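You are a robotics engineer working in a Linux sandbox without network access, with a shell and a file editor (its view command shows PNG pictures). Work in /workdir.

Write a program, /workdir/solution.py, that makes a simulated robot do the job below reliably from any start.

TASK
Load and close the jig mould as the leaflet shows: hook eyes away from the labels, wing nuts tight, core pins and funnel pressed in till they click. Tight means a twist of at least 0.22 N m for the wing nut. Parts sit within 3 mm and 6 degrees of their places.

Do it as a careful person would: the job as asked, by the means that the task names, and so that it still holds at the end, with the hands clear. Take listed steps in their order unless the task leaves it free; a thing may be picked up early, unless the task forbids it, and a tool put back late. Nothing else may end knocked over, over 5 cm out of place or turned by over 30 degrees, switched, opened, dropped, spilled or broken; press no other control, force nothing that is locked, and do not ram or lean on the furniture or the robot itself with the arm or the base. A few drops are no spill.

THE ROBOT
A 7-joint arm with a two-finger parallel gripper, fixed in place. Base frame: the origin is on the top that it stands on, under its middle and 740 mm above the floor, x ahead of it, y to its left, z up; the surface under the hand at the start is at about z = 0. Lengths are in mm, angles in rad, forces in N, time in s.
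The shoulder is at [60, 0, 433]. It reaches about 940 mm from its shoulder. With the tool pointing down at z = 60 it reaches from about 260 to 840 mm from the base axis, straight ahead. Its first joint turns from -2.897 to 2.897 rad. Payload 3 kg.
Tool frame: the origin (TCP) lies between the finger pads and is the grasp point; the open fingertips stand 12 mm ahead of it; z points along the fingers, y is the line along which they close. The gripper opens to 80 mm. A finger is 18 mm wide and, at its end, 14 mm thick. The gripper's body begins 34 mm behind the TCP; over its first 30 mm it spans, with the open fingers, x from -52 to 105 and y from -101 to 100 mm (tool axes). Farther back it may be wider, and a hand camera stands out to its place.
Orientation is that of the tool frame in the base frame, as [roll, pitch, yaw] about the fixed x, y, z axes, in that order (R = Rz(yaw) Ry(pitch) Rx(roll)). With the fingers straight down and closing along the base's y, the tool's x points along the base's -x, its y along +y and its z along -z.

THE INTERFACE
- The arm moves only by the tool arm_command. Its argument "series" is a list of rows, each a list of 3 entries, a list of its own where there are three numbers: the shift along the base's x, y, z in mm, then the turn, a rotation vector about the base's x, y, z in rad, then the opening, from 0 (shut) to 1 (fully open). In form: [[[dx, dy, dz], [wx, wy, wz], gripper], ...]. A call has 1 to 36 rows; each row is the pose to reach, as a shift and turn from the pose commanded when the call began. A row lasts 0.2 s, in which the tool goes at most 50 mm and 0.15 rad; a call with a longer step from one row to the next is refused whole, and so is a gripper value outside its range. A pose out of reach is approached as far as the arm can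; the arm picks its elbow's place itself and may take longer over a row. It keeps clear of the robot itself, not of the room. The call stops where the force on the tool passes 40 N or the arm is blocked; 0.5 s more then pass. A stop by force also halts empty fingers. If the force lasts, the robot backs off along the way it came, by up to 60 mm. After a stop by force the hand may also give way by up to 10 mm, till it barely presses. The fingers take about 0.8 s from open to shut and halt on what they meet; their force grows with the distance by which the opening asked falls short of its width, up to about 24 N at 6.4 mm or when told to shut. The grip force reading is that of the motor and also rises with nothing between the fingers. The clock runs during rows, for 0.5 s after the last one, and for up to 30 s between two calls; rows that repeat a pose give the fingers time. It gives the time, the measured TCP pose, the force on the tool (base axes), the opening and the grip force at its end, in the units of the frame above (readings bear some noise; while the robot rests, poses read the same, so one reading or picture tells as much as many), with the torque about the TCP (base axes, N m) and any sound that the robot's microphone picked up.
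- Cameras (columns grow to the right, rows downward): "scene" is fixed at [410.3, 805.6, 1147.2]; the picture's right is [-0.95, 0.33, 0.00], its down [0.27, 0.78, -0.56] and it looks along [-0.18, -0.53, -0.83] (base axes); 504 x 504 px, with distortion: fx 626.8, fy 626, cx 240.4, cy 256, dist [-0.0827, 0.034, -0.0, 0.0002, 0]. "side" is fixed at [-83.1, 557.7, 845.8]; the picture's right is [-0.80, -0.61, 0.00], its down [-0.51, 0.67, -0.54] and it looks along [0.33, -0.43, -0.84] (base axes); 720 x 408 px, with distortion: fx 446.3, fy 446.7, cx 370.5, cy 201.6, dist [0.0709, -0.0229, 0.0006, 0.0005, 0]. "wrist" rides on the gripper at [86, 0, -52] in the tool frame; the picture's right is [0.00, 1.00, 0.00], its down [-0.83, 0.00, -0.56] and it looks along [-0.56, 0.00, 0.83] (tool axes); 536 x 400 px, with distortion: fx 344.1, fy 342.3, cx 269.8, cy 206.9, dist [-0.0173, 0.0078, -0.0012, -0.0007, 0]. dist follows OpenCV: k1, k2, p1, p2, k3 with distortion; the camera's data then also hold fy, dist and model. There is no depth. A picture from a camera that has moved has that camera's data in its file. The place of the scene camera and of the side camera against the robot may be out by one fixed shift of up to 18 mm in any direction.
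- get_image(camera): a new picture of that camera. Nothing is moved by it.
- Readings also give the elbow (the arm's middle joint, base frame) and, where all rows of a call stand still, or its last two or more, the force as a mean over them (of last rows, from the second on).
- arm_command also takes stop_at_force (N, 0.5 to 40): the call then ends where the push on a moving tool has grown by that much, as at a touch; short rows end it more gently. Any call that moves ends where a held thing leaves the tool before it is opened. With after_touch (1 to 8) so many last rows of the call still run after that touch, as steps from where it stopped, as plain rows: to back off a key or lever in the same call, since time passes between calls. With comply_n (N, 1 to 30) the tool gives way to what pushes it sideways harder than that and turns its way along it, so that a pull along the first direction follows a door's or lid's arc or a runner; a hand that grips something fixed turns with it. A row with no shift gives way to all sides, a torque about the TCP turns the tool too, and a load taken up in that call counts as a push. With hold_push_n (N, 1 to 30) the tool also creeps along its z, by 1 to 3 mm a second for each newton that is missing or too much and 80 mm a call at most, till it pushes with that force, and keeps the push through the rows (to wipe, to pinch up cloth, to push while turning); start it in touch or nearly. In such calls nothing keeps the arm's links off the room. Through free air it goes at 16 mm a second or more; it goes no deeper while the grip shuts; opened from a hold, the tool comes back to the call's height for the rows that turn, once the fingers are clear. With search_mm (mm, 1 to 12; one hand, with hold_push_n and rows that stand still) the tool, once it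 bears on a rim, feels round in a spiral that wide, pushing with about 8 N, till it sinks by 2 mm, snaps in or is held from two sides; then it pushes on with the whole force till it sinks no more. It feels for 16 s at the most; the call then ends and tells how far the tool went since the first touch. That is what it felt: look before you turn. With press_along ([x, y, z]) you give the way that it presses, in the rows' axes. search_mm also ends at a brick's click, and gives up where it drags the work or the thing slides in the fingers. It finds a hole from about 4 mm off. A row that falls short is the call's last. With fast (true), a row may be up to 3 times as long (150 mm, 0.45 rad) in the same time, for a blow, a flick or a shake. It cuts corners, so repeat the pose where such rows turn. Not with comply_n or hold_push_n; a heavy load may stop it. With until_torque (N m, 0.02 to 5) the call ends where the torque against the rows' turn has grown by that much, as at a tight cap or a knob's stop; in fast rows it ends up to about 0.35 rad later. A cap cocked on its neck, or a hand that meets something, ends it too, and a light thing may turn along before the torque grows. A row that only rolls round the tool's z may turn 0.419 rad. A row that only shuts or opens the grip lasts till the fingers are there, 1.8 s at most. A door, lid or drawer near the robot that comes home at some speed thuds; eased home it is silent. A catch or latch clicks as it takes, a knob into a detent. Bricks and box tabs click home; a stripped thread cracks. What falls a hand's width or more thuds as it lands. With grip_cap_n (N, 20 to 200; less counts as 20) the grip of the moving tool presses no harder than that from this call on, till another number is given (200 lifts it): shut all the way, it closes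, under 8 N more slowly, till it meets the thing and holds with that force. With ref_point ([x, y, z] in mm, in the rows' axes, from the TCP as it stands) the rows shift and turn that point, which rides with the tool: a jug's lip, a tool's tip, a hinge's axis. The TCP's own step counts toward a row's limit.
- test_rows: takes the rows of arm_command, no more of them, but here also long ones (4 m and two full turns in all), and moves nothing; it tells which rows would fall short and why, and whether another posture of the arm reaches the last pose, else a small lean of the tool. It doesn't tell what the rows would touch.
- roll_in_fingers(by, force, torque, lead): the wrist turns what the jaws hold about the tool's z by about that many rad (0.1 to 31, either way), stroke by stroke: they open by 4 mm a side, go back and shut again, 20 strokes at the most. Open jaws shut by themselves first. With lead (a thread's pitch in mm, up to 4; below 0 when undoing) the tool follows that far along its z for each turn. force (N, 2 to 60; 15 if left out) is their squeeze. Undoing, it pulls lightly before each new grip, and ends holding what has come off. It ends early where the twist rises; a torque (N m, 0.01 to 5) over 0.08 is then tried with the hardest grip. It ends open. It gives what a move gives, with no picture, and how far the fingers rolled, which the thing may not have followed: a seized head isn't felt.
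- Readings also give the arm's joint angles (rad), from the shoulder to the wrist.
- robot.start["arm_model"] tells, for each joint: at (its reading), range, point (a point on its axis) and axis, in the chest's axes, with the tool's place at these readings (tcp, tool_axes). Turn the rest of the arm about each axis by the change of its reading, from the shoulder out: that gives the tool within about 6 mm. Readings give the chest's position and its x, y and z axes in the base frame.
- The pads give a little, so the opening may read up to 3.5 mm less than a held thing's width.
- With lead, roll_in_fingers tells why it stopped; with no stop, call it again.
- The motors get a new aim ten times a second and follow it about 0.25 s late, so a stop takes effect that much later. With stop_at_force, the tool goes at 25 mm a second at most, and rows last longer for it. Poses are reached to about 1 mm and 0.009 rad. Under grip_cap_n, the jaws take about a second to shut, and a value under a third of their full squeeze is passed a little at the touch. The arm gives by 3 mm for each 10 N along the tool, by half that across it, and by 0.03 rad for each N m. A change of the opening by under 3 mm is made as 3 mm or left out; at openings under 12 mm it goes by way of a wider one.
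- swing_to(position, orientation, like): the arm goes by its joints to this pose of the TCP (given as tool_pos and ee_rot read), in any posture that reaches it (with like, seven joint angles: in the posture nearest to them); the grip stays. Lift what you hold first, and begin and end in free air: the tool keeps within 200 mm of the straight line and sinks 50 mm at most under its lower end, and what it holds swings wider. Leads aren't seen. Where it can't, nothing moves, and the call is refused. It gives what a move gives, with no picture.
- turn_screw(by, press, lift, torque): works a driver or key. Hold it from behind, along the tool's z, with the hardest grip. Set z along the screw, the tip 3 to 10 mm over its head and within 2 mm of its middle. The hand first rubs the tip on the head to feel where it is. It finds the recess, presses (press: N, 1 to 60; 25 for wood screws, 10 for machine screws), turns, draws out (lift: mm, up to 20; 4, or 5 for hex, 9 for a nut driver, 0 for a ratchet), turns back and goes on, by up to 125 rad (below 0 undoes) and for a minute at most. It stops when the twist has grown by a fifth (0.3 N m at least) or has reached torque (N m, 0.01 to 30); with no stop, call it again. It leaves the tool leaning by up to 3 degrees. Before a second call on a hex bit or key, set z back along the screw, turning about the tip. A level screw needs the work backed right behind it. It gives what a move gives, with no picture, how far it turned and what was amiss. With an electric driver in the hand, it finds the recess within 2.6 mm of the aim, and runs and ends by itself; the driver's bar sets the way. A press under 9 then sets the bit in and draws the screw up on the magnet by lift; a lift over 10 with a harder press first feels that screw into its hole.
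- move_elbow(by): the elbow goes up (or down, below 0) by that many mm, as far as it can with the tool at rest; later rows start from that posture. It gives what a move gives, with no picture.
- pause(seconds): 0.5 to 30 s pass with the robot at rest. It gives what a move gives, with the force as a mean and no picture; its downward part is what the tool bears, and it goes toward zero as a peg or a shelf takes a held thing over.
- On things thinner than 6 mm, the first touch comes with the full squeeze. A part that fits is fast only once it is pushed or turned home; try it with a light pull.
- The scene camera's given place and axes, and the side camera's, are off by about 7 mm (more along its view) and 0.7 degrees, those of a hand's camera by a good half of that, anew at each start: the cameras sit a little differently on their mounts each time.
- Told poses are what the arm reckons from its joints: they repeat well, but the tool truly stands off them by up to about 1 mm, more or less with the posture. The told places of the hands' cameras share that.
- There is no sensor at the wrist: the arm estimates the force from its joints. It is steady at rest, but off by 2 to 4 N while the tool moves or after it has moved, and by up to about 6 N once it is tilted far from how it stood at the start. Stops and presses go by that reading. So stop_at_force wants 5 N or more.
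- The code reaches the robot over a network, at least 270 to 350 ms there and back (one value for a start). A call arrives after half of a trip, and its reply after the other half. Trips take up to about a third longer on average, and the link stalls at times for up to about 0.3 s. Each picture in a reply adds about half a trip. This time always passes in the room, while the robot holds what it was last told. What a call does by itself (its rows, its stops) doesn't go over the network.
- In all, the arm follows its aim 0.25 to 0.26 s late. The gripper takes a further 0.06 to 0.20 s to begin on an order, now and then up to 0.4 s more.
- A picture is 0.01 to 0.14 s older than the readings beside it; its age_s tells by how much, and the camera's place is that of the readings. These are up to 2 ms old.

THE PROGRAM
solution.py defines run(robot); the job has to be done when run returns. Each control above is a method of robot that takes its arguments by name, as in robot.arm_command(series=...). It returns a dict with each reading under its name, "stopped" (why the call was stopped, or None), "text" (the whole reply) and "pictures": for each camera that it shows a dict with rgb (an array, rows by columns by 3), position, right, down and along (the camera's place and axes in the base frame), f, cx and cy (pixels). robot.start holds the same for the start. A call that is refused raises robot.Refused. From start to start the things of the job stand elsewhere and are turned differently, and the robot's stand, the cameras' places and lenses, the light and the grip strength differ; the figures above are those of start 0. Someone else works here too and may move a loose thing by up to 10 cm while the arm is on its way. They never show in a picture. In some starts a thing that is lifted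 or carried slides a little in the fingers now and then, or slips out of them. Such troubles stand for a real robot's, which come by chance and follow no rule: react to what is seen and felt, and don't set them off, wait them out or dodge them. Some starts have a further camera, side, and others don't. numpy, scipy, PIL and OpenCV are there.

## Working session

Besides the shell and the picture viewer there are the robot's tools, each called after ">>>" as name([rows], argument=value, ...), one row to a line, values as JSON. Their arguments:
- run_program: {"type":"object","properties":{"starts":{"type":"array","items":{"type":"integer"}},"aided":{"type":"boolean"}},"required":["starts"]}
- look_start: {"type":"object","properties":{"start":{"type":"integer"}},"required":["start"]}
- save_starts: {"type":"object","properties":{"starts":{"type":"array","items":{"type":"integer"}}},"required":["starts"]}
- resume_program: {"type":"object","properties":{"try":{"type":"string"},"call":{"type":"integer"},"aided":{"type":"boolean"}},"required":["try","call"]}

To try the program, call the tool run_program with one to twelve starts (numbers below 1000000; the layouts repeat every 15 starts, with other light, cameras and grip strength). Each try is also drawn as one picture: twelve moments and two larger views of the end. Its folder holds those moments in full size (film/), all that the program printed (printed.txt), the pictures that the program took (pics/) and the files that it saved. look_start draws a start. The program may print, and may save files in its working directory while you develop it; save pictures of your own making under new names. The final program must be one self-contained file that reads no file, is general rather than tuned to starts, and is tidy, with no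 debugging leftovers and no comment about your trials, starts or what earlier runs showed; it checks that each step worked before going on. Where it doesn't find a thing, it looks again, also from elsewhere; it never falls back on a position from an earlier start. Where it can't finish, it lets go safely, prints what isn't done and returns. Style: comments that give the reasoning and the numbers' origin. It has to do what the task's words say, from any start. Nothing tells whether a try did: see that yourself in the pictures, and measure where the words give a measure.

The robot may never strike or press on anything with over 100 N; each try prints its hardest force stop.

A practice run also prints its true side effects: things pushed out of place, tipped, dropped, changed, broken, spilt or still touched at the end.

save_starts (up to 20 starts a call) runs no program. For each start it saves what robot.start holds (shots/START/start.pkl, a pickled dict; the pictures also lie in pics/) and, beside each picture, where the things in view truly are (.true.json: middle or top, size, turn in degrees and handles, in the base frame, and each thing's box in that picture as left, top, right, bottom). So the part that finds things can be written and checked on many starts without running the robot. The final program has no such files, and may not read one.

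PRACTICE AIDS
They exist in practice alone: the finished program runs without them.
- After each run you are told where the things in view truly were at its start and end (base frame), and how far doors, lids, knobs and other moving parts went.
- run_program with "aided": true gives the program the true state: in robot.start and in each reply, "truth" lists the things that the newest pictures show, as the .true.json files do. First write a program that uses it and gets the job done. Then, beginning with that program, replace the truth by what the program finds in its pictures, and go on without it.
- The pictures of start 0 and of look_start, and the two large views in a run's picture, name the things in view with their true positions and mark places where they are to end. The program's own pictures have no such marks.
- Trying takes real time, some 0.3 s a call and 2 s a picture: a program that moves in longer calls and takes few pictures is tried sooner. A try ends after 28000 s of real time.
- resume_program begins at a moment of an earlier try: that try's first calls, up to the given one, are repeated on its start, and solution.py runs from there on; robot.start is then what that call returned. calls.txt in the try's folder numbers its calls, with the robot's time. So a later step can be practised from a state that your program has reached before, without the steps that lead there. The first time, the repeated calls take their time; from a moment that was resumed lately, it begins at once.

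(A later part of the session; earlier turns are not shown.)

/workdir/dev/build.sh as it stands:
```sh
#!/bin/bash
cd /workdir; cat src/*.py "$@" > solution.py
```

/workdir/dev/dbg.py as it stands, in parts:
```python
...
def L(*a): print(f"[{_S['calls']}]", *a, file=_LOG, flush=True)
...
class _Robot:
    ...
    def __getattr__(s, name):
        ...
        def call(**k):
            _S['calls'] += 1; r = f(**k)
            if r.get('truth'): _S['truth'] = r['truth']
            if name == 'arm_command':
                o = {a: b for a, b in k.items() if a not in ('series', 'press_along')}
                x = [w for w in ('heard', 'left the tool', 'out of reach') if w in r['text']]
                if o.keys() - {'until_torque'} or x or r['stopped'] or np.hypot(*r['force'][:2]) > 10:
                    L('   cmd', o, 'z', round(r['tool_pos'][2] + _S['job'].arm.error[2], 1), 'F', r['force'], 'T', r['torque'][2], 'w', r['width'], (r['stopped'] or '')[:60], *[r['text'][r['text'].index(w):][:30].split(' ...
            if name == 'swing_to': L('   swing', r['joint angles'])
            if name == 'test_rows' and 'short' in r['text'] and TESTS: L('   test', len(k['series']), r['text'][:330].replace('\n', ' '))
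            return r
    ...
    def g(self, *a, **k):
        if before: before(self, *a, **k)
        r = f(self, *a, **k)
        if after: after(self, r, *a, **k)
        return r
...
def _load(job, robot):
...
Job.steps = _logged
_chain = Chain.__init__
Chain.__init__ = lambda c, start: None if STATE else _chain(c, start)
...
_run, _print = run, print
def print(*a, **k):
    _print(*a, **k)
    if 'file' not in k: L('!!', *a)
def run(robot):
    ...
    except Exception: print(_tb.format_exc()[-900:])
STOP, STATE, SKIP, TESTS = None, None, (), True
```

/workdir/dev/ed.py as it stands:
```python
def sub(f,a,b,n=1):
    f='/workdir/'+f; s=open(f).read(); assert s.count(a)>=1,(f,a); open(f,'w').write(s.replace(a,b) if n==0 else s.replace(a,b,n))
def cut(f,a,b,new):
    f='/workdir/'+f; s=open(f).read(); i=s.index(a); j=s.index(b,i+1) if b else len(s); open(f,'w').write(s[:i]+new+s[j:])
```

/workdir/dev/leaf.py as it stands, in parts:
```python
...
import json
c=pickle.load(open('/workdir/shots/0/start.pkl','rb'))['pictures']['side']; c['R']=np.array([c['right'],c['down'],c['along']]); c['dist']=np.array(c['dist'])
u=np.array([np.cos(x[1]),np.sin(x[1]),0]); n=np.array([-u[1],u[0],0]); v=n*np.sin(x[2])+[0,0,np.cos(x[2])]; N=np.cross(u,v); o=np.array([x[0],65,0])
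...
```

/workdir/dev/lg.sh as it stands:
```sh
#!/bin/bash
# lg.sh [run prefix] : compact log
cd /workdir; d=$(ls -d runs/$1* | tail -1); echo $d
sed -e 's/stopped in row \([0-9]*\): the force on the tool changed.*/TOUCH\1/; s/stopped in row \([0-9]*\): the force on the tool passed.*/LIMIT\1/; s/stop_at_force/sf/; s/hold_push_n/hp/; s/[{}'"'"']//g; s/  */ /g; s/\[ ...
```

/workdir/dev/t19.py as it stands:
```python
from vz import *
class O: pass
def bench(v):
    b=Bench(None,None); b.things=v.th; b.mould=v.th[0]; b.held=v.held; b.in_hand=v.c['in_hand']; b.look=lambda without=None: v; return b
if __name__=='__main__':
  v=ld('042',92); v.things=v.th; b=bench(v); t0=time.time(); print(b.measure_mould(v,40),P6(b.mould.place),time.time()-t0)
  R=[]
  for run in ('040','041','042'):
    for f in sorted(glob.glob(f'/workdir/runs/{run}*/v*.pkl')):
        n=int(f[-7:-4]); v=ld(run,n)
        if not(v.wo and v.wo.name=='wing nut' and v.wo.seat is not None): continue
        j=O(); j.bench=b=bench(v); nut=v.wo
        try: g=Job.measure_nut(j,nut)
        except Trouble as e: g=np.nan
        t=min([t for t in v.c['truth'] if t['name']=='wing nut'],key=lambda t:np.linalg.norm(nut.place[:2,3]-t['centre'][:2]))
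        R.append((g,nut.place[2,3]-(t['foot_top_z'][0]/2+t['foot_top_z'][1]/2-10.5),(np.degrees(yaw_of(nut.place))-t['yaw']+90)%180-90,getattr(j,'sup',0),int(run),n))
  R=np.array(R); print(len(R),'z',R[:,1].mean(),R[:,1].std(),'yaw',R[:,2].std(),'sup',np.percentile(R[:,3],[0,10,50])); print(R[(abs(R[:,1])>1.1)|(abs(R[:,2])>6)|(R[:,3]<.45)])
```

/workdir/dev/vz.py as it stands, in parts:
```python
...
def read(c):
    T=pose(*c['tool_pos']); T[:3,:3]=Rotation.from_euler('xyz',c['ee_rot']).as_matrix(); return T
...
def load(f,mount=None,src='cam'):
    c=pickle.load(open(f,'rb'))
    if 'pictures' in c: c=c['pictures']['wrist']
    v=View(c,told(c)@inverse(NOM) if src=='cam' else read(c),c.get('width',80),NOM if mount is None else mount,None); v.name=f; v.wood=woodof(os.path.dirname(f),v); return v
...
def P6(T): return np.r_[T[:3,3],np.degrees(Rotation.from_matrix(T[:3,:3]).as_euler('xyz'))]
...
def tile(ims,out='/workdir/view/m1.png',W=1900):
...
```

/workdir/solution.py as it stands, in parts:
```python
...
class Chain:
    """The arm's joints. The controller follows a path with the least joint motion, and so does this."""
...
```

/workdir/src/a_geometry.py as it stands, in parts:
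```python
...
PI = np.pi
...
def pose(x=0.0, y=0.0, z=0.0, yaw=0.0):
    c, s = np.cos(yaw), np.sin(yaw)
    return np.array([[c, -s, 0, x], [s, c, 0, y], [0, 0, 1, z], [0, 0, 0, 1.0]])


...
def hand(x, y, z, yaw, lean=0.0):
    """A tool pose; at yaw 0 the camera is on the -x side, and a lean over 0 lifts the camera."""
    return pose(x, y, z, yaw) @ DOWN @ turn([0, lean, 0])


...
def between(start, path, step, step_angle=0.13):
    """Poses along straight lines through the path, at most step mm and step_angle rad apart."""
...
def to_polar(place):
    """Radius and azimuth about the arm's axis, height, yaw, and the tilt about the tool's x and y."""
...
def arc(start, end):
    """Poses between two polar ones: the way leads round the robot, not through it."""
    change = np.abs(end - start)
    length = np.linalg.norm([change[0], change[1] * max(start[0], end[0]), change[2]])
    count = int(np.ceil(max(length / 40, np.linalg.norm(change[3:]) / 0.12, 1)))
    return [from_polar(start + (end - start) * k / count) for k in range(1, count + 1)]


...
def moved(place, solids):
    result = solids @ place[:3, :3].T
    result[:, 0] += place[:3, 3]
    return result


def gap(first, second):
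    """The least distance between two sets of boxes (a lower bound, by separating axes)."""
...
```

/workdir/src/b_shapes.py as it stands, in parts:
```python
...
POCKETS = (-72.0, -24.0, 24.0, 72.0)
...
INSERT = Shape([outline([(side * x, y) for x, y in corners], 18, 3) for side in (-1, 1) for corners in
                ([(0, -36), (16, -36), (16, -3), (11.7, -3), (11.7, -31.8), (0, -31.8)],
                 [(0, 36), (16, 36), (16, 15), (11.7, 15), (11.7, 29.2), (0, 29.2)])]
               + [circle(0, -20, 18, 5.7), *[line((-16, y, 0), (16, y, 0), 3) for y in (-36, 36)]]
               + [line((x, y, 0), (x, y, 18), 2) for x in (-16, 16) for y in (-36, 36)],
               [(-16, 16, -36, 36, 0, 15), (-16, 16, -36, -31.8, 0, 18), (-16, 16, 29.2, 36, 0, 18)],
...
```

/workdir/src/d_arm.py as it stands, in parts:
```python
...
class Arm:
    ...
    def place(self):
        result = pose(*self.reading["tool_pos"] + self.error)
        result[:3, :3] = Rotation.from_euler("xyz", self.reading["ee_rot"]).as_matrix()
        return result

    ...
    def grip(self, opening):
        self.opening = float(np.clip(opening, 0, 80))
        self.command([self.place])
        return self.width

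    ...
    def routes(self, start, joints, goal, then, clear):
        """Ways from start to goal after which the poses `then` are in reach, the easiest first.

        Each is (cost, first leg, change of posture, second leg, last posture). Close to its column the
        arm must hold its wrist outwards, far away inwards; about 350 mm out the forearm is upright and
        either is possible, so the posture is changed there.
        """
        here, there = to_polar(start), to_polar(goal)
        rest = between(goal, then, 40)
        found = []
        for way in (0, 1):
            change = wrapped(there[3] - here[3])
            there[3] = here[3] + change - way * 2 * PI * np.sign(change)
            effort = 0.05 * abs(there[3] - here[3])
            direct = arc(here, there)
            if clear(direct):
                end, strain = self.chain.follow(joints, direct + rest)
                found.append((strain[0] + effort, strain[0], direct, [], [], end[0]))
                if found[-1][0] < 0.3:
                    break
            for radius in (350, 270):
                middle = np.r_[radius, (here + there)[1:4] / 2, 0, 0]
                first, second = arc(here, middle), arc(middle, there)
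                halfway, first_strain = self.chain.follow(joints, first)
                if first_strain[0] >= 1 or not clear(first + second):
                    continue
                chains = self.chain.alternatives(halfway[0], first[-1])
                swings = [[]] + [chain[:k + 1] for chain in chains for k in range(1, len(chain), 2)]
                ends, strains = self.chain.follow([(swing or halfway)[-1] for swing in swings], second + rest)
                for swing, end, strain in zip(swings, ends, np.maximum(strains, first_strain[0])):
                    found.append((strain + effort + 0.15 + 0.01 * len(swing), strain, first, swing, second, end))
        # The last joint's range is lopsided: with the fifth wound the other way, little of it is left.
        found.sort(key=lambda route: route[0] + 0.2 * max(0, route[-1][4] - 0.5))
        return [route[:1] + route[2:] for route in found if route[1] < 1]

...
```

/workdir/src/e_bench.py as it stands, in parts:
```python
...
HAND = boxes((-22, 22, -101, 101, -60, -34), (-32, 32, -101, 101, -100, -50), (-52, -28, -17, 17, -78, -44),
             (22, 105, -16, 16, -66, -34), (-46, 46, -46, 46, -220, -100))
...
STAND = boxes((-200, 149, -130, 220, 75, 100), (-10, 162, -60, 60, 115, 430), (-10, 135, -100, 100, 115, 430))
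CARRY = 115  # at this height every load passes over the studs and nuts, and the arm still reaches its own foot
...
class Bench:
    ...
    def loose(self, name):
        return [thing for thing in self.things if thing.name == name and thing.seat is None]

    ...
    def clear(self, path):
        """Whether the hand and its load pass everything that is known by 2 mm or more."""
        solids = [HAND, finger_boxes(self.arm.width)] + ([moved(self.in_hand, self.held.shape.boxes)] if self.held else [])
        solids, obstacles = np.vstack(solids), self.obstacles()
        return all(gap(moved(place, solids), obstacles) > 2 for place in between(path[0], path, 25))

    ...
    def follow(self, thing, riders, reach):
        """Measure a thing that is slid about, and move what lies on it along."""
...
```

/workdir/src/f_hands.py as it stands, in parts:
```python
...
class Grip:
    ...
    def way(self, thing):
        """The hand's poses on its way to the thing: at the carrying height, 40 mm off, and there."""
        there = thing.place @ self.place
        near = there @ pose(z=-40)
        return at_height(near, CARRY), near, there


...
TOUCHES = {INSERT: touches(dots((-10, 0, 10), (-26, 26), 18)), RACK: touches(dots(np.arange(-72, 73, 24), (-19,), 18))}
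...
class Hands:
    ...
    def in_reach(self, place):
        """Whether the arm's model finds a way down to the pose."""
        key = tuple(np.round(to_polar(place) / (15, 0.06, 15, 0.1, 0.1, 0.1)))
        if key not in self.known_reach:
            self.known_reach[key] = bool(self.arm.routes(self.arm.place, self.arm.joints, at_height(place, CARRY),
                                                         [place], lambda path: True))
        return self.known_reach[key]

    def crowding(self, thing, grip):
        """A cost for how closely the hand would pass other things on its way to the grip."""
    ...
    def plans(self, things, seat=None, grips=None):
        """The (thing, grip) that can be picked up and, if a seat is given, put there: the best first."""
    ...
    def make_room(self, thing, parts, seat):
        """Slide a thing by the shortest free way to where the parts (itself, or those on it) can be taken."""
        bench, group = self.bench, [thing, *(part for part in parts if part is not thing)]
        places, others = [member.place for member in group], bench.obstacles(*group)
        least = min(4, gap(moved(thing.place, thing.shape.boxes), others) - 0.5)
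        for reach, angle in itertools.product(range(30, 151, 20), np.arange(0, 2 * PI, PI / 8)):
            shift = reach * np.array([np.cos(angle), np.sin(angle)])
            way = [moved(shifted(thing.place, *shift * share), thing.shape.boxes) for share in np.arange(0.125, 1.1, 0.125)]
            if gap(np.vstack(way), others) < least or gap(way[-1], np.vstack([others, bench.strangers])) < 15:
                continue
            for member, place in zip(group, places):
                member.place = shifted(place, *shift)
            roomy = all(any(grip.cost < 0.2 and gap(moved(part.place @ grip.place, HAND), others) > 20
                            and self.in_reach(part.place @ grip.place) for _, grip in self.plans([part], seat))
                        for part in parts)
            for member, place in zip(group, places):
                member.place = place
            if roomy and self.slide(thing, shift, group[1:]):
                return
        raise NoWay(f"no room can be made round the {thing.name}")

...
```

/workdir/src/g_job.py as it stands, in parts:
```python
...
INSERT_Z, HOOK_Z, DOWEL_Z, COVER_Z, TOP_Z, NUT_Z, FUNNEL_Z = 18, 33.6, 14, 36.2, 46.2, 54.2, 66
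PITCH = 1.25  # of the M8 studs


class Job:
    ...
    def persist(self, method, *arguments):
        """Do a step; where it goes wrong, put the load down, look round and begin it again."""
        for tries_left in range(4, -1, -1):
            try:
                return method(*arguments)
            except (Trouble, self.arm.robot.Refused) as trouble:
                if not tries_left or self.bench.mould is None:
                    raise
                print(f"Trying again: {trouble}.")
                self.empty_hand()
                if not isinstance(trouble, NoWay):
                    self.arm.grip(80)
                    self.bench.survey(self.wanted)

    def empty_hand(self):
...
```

```bash
cd /workdir; W=190 dev/lg.sh 043_start32 | grep -v "measure\|swing" | head -90; W=300 dev/lg.sh 043_start36 | head -8
```

```text
runs/043_start32
[0] == 0 finding the parts t 0.0 cpu 0 wall 0 22:41
[35] survey 10 views; mount [-1.3 -3. -1.2 0.3 0.2 -0.2] strangers 27 cpu 42
[35] mould base 292,-57,-135; leaflet 486,-247,-135; cover 399,-150,-127; red insert 312,174,-151; blue insert 517,19,-152; yellow insert 504,131,-144; green insert 281,100,-157; funnel 221,
[35] == 1 insert 1 t 74.2 cpu 42 wall 79 
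[43] cmd sf: 7 z 23.7 F [-1.0, -1.2, 0.3] T 0.09 w 47.9 
[44] picked red insert [0. -14. 23.5 180. 0. 90.] w 31.7 q [0.23 0.72 0.14 2.48 -2.02 0.1 0.29]
[49] v13 held 0.86 [-0.5 0. 0.2 0.1 -0.4 0.4] err [0.2 0.8 0.1] -0.4
[49] v13 mould 0.93 [290.14 -56.2 0.3] -135.08
[52] v14 held 0.88 [-0.4 0. 0.2 0.3 -0.6 0.4] err [0.9 0.7 -0.2] 0.1
[52] v14 mould 0.81 [290.44 -56.3 0.12] -135.04
[55] cmd sf: 6 z 47.4 F [0.1, 0.2, 0.2] T -0.03 w 31.7 TOUCH8
[56] cmd hp: 12 z 46.7 F [-2.2, -0.3, 10.6] T 0.01 w 31.7 
[57] v15 held 0.89 [-0.6 0. 0.1 0.3 0.5 0.3] err [0.5 1. -0.2] 0.1
[57] let go at 5.7
[63] cmd sf: 6 z 50.2 F [0.1, 1.4, 1.1] T 0.08 w 11.5 TOUCH11
[64] cmd hp: 28 z 48.2 F [0.8, -2.5, 26.7] T 0.06 w 11.5 
[66] pushed 0.1 False
[69] v16 mould 0.84 [290.8 -55.44 0.1] -135.14
[69] v16 inspect [-0. 0.2 0.2 0.2 0.1 0.2] err [-0.2 0.4 0.1] -0.1
[69] == 2 insert 2 t 126.5 cpu 44 wall 127 
[78] cmd sf: 7 z 23.2 F [0.7, -1.7, 1.1] T 0.05 w 47.9 
[79] picked blue insert [0. -14. 23.5 180. 0. 90.] w 31.7 q [-0.17 0.75 0.1 2.33 -0.81 0.1 -1.35]
[87] v19 held 0.88 [-0.4 0. -0.3 0.2 -0.1 0.1] err [0.9 0.3 0.2] -0.3
[87] v19 mould 0.87 [290.99 -55.49 -0.06] -135.13
[90] v20 held 0.9 [-0.3 0. -0.3 0.3 -0.1 0.1] err [0.5 0.1 0.2] 0.2
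[90] v20 mould 0.85 [291.23 -55.51 0.28] -135.02
[93] cmd sf: 6 z 47.4 F [2.4, 0.0, -2.3] T 0.06 w 31.7 TOUCH9
[94] cmd hp: 12 z 45.2 F [0.6, -0.8, 8.4] T 0.12 w 31.7 
[95] v21 held 0.9 [-0.3 0. -0.3 0.3 -0.2 0.1] err [0.8 0.4 0.3] 0.1
[95] let go at 4.0
[101] cmd sf: 6 z 52.1 F [-1.1, -1.3, -0.3] T 0.09 w 11.5 TOUCH9
[102] cmd hp: 28 z 48.0 F [1.0, -5.4, 28.8] T 0.17 w 11.5 
[104] pushed -0.3 False
[107] v22 mould 0.75 [291.22 -55.64 0.39] -135.14
[107] v22 inspect [0.1 0.1 0. 0.1 0. 0.2] err [0.2 0.3 0.4] -0.1
[107] == 3 insert 3 t 181.0 cpu 46 wall 179 
[115] cmd sf: 7 z 23.3 F [1.4, 0.9, 1.6] T 0.16 w 48.2 
[116] picked yellow insert [0. -14. 23.5 180. 0. 90.] w 31.7 q [-0.03 0.78 0.19 2.28 -0.95 0.16 -1.16]
[120] cmd z 114.9 F [0.9, 1.2, -1.8] T 0.01 w 0.0 stopped in row 17: the held thing left the tool; the command left the tool; the commanded p
[128] v25 mould 0.85 [291.11 -55.34 0.21] -135.17
[171] survey 13 views; mount [-1.3 -3. -1.2 0.3 0.2 -0.2] strangers 27 cpu 67
[171] mould base 291,-55,-135; leaflet 486,-247,-135; rack 149,-277,-135; cover 400,-150,-127; green insert 281,100,-157; funnel 222,-447,0; core pin 162,-438,-0; core pin 213,-356,-0; core 
[171] == 3 insert 3 t 289.2 cpu 67 wall 262 
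[171] !! Trying again: no yellow insert is in sight.
[179] v39 mould 0.86 [290.89 -55.55 0.14] -135.13
[221] survey 13 views; mount [-1.3 -3. -1.2 0.3 0.2 -0.2] strangers 27 cpu 87
[221] mould base 291,-56,-135; leaflet 486,-247,-135; rack 154,-273,-135; cover 399,-150,-127; green insert 281,100,-157; funnel 222,-446,0; core pin 162,-438,0; core pin 187,-397,0; core pi
[221] == 3 insert 3 t 369.0 cpu 87 wall 325 
[221] !! Trying again: no yellow insert is in sight.
[228] v53 mould 0.84 [290.91 -55.21 0.12] -135.13
[270] survey 13 views; mount [-1.3 -3. -1.2 0.3 0.2 -0.2] strangers 27 cpu 110
[270] mould base 291,-55,-135; leaflet 486,-247,-135; rack 154,-273,-135; cover 400,-150,-127; green insert 281,100,-157; funnel 222,-447,0; core pin 162,-438,-0; core pin 187,-397,-0; core 
[270] == 3 insert 3 t 449.4 cpu 110 wall 384 
[270] !! Trying again: no yellow insert is in sight.
[277] v67 mould 0.85 [291.09 -55.47 0.23] -135.16
[319] survey 13 views; mount [-1.3 -3. -1.2 0.3 0.2 -0.2] strangers 27 cpu 131
[319] mould base 291,-55,-135; leaflet 486,-247,-135; rack 150,-277,-135; cover 399,-150,-127; green insert 281,100,-156; funnel 222,-447,0; core pin 162,-438,-0; core pin 187,-397,-0; core 
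[319] == 3 insert 3 t 529.4 cpu 131 wall 437 
[319] !! Stopped: no yellow insert is in sight. Not done: insert 3, insert 4, hook 1, hook 2, hook 3, hook 4, putting the hooks rack back, dowel 1, dowel 2, the cover, drawing the mould out,
runs/043_start36
[0] == 0 finding the parts t 0.0 cpu 0 wall 0 22:41
[33] swing [-0.204, -0.81, -1.098, 2.775, -0.866, 1.019, 0.639]
[36] survey 10 views; mount [-1.8 -1.3 -2.4 0.4 0.5 0.1] strangers 8 cpu 42
[36] mould base 244,-336,-90; leaflet 508,-337,-94; cover 438,-347,-90; red insert 184,-48,-92; blue insert 414,-170,-117; yellow insert 357,-59,-56; green insert 268,-163,-95; funnel 396,-670,-0; core pin 336,-667,0; core pin 359,-624,-0; core pin 402,-539,0; core pin 380,-581,-0; wing nut 271,-38,
[36] == 1 insert 1 t 72.2 cpu 42 wall 80 
[36] !! Trying again: no room can be made round the red insert.
[36] == 1 insert 1 t 72.2 cpu 45 wall 83 
```

```bash
cd /workdir; cat dev/t17.py; cat dev/vz.py; sed -n '/def bench/,/^$/p' dev/t19.py; W=900 dev/lg.sh 043_start36 | sed -n 5p
```

```text
from vz import *
import json
ims=[]
for s in range(15):
    d=f'/workdir/shots/{s}' if os.path.exists(f'/workdir/shots/{s}') else None
    T={}
    for f in glob.glob(d+'/**/*.true.json',recursive=True):
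        j=json.load(open(f)); j=j if isinstance(j,list) else j.get('things',j.get('truth'))
        for t in j: T[(t['name'],tuple(t['centre'][:2]))]=t
    im=np.full((420,380,3),255,np.uint8); px=lambda p:(int((p[0]+100)*.45),int((470-p[1])*.42))
    def rect(c,sz,yaw,col):
        P=apply(pose(*c[:2],0,np.radians(yaw)),[(a*sz[0]/2,b*sz[1]/2,0) for a,b in((1,1),(1,-1),(-1,-1),(-1,1))]); cv2.polylines(im,[np.array([px(p) for p in P])],True,col,1)
    rect((-25,45),(348,350),0,(180,180,180)); cv2.circle(im,px(AXIS),int(215*.43),(200,200,255))
    for t in T.values():
        n=t['name']; col=(0,0,255) if n=='mould base' else (255,0,0) if 'cover' in n else (0,140,0) if 'insert' in n else (0,140,255) if 'washer' in n or 'nut' in n else (0,0,0)
        if 'size' in t: rect(t['centre'],t['size'],t['yaw'],col)
    cv2.putText(im,str(s),(3,14),0,.5,0); ims.append(im)
    if s==0: print(sorted({(t['name'],tuple(t.get('size',()))) for t in T.values()}))
tile(ims)
import os,sys,pickle,glob,time; sys.path.insert(0,'/workdir')
import solution as S
from solution import *
np.set_printoptions(precision=2,suppress=True,linewidth=180)
NOM=np.eye(4); NOM[:3,:3]=np.array([[0,1,0],[-.827,0,-.5622],[-.5622,0,.827]]).T; NOM[:3,3]=[86.2,0,-51.9]
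def told(c):
    T=np.eye(4); u,_,v=np.linalg.svd(np.array([c['right'],c['down'],c['along']]).T); T[:3,:3]=u@v; T[:3,3]=c['position']; return T
def read(c):
    T=pose(*c['tool_pos']); T[:3,:3]=Rotation.from_euler('xyz',c['ee_rot']).as_matrix(); return T
_W={}
def woodof(d,v):
    if d not in _W:
        F=sorted(glob.glob(d+'/t?.pkl')) or sorted(glob.glob('/workdir/runs/005_start0/[wni]*.pkl'))
        _W[d]=np.median(np.concatenate([chroma(np.log(pickle.load(open(f,'rb'))['rgb'][::4,::4]+14.)).reshape(-1,2) for f in F]),0)
    return _W[d]
def load(f,mount=None,src='cam'):
    c=pickle.load(open(f,'rb'))
    if 'pictures' in c: c=c['pictures']['wrist']
    v=View(c,told(c)@inverse(NOM) if src=='cam' else read(c),c.get('width',80),NOM if mount is None else mount,None); v.name=f; v.wood=woodof(os.path.dirname(f),v); return v
def truths(d):
    T={}
    for f in glob.glob(d+'/*.pkl'):
        for t in pickle.load(open(f,'rb')).get('truth') or []: T[(t['name'],tuple(t['centre'][:2]))]=t
    return list(T.values())
def tpose(t,z=None): return pose(*t['centre'][:2],t['foot_top_z'][0] if z is None else z,np.radians(t['yaw']))
def P6(T): return np.r_[T[:3,3],np.degrees(Rotation.from_matrix(T[:3,:3]).as_euler('xyz'))]
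def draw(v,items,k=3,crop=True,pad=14,text=None):
    im=cv2.resize(v.picture['rgb'][:,:,::-1],None,fx=k,fy=k,interpolation=cv2.INTER_CUBIC); im=(255*(im/255.)**0.7).astype(np.uint8); U=[]
    for shape,place in items:
        e=v.visible_edges(shape,place,next((t for t in v.things if t.place is place),None)); uv=v.pixels(apply(place,e[:,:3])); U.append(uv)
        for a,b in uv: cv2.circle(im,(int((a+.5)*k),int((b+.5)*k)),1,(0,255,0),-1)
    U=np.vstack(U) if U else []
    if crop and len(U):
        lo=np.clip(U.min(0)-pad,0,[535,399])*k; hi=np.clip(U.max(0)+pad,0,[535,399])*k; im=im[int(lo[1]):int(hi[1])+1,int(lo[0]):int(hi[0])+1].copy()
    if text: cv2.putText(im,text,(2,12),0,.42,(0,255,255))
    return im
def tile(ims,out='/workdir/view/m1.png',W=1900):
    rows=[];cur=[];w=0
    for im in ims:
        im=im[:,:W]
        if w+im.shape[1]>W: rows.append(cur);cur=[];w=0
        cur.append(im);w+=im.shape[1]
    rows.append(cur); o=[]
    for r in rows:
        h=max(i.shape[0] for i in r); x=np.hstack([np.pad(i,((0,h-i.shape[0]),(0,0),(0,0))) for i in r]); o.append(np.pad(x,((0,2),(0,W-x.shape[1]),(0,0))))
    cv2.imwrite(out,np.vstack(o))
DIRS=sorted(glob.glob('/workdir/runs/029*')+glob.glob('/workdir/runs/031*'))
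SHAPES={'rack':RACK,**{k:v.shape for k,v in KINDS.items()}}
def ld(run,n):
    f=glob.glob(f'/workdir/runs/{run}*/v{n:03d}.pkl')[0]; c=pickle.load(open(f,'rb'))
    th=[]
    for name,place,seat,held,wo in c['things']:
        t=Thing(name,SHAPES[name],place); t.seat=seat; t.held=held; t.wo=wo; th.append(t)
    v=View(c,c['tool'],c['width'],c['mount'],c['wood'],[t for t in th if not t.wo]); v.th=th; v.c=c
    v.held=next((t for t in th if t.held),None); v.wo=next((t for t in th if t.wo),None); return v
def bench(v):
    b=Bench(None,None); b.things=v.th; b.mould=v.th[0]; b.held=v.held; b.in_hand=v.c['in_hand']; b.look=lambda without=None: v; return b
if __name__=='__main__':
  v=ld('042',92); v.things=v.th; b=bench(v); t0=time.time(); print(b.measure_mould(v,40),P6(b.mould.place),time.time()-t0)
  R=[]
  for run in ('040','041','042'):
    for f in sorted(glob.glob(f'/workdir/runs/{run}*/v*.pkl')):
        n=int(f[-7:-4]); v=ld(run,n)
        if not(v.wo and v.wo.name=='wing nut' and v.wo.seat is not None): continue
        j=O(); j.bench=b=bench(v); nut=v.wo
        try: g=Job.measure_nut(j,nut)
        except Trouble as e: g=np.nan
        t=min([t for t in v.c['truth'] if t['name']=='wing nut'],key=lambda t:np.linalg.norm(nut.place[:2,3]-t['centre'][:2]))
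        R.append((g,nut.place[2,3]-(t['foot_top_z'][0]/2+t['foot_top_z'][1]/2-10.5),(np.degrees(yaw_of(nut.place))-t['yaw']+90)%180-90,getattr(j,'sup',0),int(run),n))
  R=np.array(R); print(len(R),'z',R[:,1].mean(),R[:,1].std(),'yaw',R[:,2].std(),'sup',np.percentile(R[:,3],[0,10,50])); print(R[(abs(R[:,1])>1.1)|(abs(R[:,2])>6)|(R[:,3]<.45)])
[36] mould base 244,-336,-90; leaflet 508,-337,-94; cover 438,-347,-90; red insert 184,-48,-92; blue insert 414,-170,-117; yellow insert 357,-59,-56; green insert 268,-163,-95; funnel 396,-670,-0; core pin 336,-667,0; core pin 359,-624,-0; core pin 402,-539,0; core pin 380,-581,-0; wing nut 271,-38,25; wing nut 297,54,88; washer 215,30,0; washer 279,-91,0; hook 91,-550,-78; hook 100,-597,-78; hook 110,-644,-78; hook 120,-691,-78; dowel 452,-564,-0; dowel 429,-607,-0; rack 104,-615,-78
```

```bash
cd /workdir; cat > dev/off.py <<'E'
"""offline job from a saved state, with a robot that only follows the chain model"""
from vz import *
import zlib,base64
class R:
    class Refused(Exception): pass
    start=dict(width=80.)
    def test_rows(s,series): return dict(text='')
def job_of(run,step):
    f=glob.glob(f'/workdir/runs/{run}*/state_{step:02d}.pk')[0]
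    S.STATE=base64.b64encode(zlib.compress(open(f,'rb').read())); r=R(); j=Job(r); S._load(j,r)
    T=hand(400,0,CARRY,0); ch=j.arm.chain
    st=pickle.load(open('/workdir/shots/0/start.pkl','rb')); p0=read(st)
    q,_=ch.follow(st['joint angles'],arc(to_polar(p0),to_polar(T)))
    j.arm.reading=dict(tool_pos=T[:3,3],ee_rot=Rotation.from_matrix(T[:3,:3]).as_euler('xyz'),width=80.,time_s=0,force=[0,0,0]); j.arm.reading['joint angles']=q[0]; j.arm.error=np.zeros(3)
    return j
def top(j,extra=(),k=.9,text=''):
    im=np.full((int(1150*k),int(900*k),3),255,np.uint8); px=lambda p:(int((p[0]+120)*k),int((420-p[1])*k))
    def bx(B,col):
        for m,a,b,c in B:
            P=np.array([px(m+i*a+l*b+n*c) for i in(-1,1) for l in(-1,1) for n in(-1,1)]); cv2.polylines(im,[cv2.convexHull(P)],True,col,1)
    bx(STAND,(170,170,170)); bx(j.bench.strangers,(200,200,255))
    for t in j.bench.things: bx(moved(t.place,t.shape.boxes),(0,0,0))
    for B in extra: bx(B,(0,0,255))
    cv2.putText(im,text,(3,14),0,.5,0); return im
E
cat > dev/t20.py <<'E'
from off import *
j=job_of('043_start36',1); h=j.hands; b=j.bench
t=b.loose('red insert')[0]; seat=pose(POCKETS[0],0,INSERT_Z)
print([(P6(g.place),h.in_reach(t.place@g.place)) for _,g in h.plans([t],seat)])
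for touch in sorted(TOUCHES[INSERT],key=lambda g:g.cost):
    if h.crowding(t,touch)<np.inf and h.in_reach(t.place@touch.place): print(round(touch.cost,2),touch.opening,P6(t.place@touch.place)); 
h.slide=lambda th,sh,r=(): print('slide',sh) 
try: h.make_room(t,[t],seat)
except Trouble as e: print(e)
tile([top(j)[250:750,150:750]],W=600)
E
cd dev; python t20.py | awk 'NR<8 || /slide|room/' | cut -c1-400 | head -40
```

```text
[(array([  0.  ,  25.  ,  23.5 , 180.  ,  11.46,  90.  ]), True), (array([  0.  ,  32.  ,  23.5 , 180.  ,  11.46,  90.  ]), True)]
0.55 0 [ 206.75  -47.16   31.53 -180.     17.19  -24.14]
0.55 0 [ 206.47  -48.35   31.53 -180.     17.19   -1.64]
0.56 0 [ 206.76  -38.36   31.53 -180.     17.19   -1.64]
0.56 0 [ 206.46  -57.15   31.53 -180.     17.19  -24.14]
0.56 0 [ 206.19  -58.35   31.53 -180.     17.19   -1.64]
0.6 80 [ 228.83   -5.55   30.   -180.      0.    -24.14]
no room can be made round the red insert
```

View /workdir/view/m1.png

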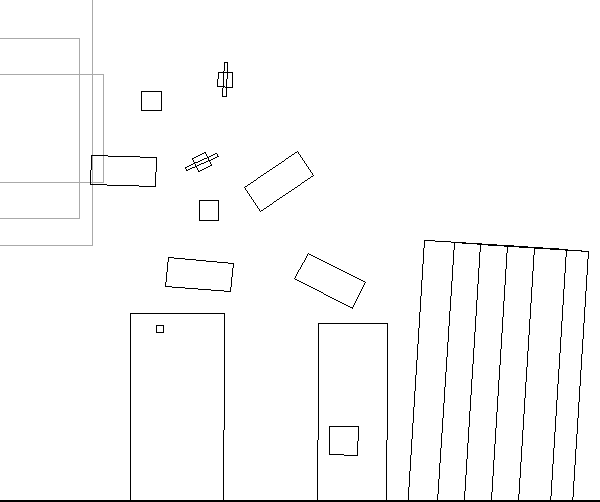

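```bash
cd /workdir; cat > /tmp/e2.py <<'E'
import sys; sys.path.insert(0,'dev')
from ed import *
A='src/a_geometry.py'; D='src/d_arm.py'; H='src/f_hands.py'
sub(D,'''        rest = between(goal, then, 40)
        found = []
''','''        rest = between(goal, then, 40)
        found = []

        def leg(a, b):
            """Close to the column the hand has no room to turn: it then goes straight out and straight in."""
            corners = [a, *(np.r_[max(end[0], 280), end[1:]] for end in (a, b)), b]
            ways = arc(a, b), [place for ends in zip(corners, corners[1:]) for place in arc(*ends)]
            return next((way for way in ways if clear(way)), None)

''')
sub(D,'''            direct = arc(here, there)
            if clear(direct):
''','''            direct = leg(here, there)
            if direct:
''')
sub(D,'''                first, second = arc(here, middle), arc(middle, there)
                halfway, first_strain = self.chain.follow(joints, first)
                if first_strain[0] >= 1 or not clear(first + second):
                    continue
''','''                first, second = leg(here, middle), leg(middle, there)
                if not first or not second:
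                    continue
                halfway, first_strain = self.chain.follow(joints, first)
                if first_strain[0] >= 1:
                    continue
''')
sub(H,'''        for reach, angle in itertools.product(range(30, 151, 20), np.arange(0, 2 * PI, PI / 8)):
''','''        for (room, cost), reach, angle in itertools.product(((20, 0.2), (8, 0.5)), range(30, 151, 20), np.arange(0, 2 * PI, PI / 8)):
''')
sub(H,'grip.cost < 0.2 and gap(moved(part.place @ grip.place, HAND), others) > 20','grip.cost < cost and gap(moved(part.place @ grip.place, HAND), others) > room')
E
python /tmp/e2.py; dev/build.sh dev/dbg.py; cat > dev/t20.py <<'E'
from off import *
j=job_of('043_start36',1); h=j.hands; b=j.bench; a=j.arm
t=b.loose('red insert')[0]; seat=pose(POCKETS[0],0,INSERT_Z)
for _,g in h.plans([t],seat):
    hi,ne,th=g.way(t); print(P6(hi),h.crowding(t,g),b.clear([hi]),[round(r[0],2) for r in a.routes(a.place,a.joints,hi,[ne,th],b.clear)][:3],[round(r[0],2) for r in a.routes(a.place,a.joints,hi,[ne,th],lambda p:True)][:3])
h.slide=lambda th,sh,r=(): print('slide',sh) 
try: h.make_room(t,[t],seat)
except Trouble as e: print(e)
E
cd dev; python t20.py | head
```

```text
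[ 216.56  -48.64  115.   -180.     11.46   -1.64] 0.01445113634174504 True [np.float64(0.29)] [np.float64(0.29)]
[ 223.55  -48.84  115.   -180.     11.46   -1.64] 0.0 True [np.float64(0.25)] [np.float64(0.25)]
slide [11.48 27.72]
slide [ -0. -30.]
slide [ 11.48 -27.72]
slide [ -0. -50.]
slide [ 19.13 -46.19]
no room can be made round the red insert
```

```bash
cd /workdir; cat > /tmp/e3.py <<'E'
import sys; sys.path.insert(0,'dev')
from ed import *
sub('dev/dbg.py','''_chain = Chain.__init__''','''_persist = Job.persist
def _go_on(job, *a):
    if not GO_ON: return _persist(job, *a)
    try: _persist(job, *a)
    except Exception as e:
        L('!! FAILED', repr(e), _tb.format_exc()[-500:] if not isinstance(e, Trouble) else '')
        try: job.empty_hand()
        except Exception as e: L('!! FAILED to empty', repr(e)); job.bench.held = None
Job.persist = _go_on
_chain = Chain.__init__''')
sub('dev/dbg.py','STOP, STATE, SKIP, TESTS = None, None, (), True','STOP, STATE, SKIP, TESTS, GO_ON = None, None, (), False, False')
sub('dev/dbg.py','''            if name == 'swing_to':''','''                if 'left the tool' in r['text'] and _S['job'].bench.held: L('!! DROP', _S['job'].bench.held.name, 'at', r['tool_pos'], 't', r['time_s'], r['text'][r['text'].find('heard'):][:60] if 'heard' in r['text'] else '')
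            if name == 'swing_to':''')
sub('dev/dbg.py','''    _print(*a, **k)
    if 'file' not in k: L('!!', *a)''','''    if 'file' in k: _print(*a, **k)
    else: L('!!', *a)''')
sub('src/g_job.py','for tries_left in range(4, -1, -1):','for tries_left in range(TRIES - 1, -1, -1):')
sub('src/g_job.py','PITCH = 1.25  # of the M8 studs\n','PITCH = 1.25  # of the M8 studs\nTRIES = 5  # for each step\n')
E
python /tmp/e3.py; dev/build.sh dev/dbg.py; echo "GO_ON=True; TRIES=3" >> solution.py; cat > dev/ev.sh <<'E'
#!/bin/bash
# ev.sh prefix : events of each run
cd /workdir; for d in runs/$1*; do echo "## $d $(grep '==' $d/log.txt | tail -1)"; grep '==\|!!' $d/log.txt | awk '/==/{s=$3} /!!/{print "  s" s, $0}' | sed 's/!! //; s/Trying again: //; s/; the commanded pose.*//' | cut -c1-${W:-130}; done
E
chmod +x dev/ev.sh; df -h /workdir | tail -1
```

```text
/dev/vda        252G  2.8G   79G   4% /
```

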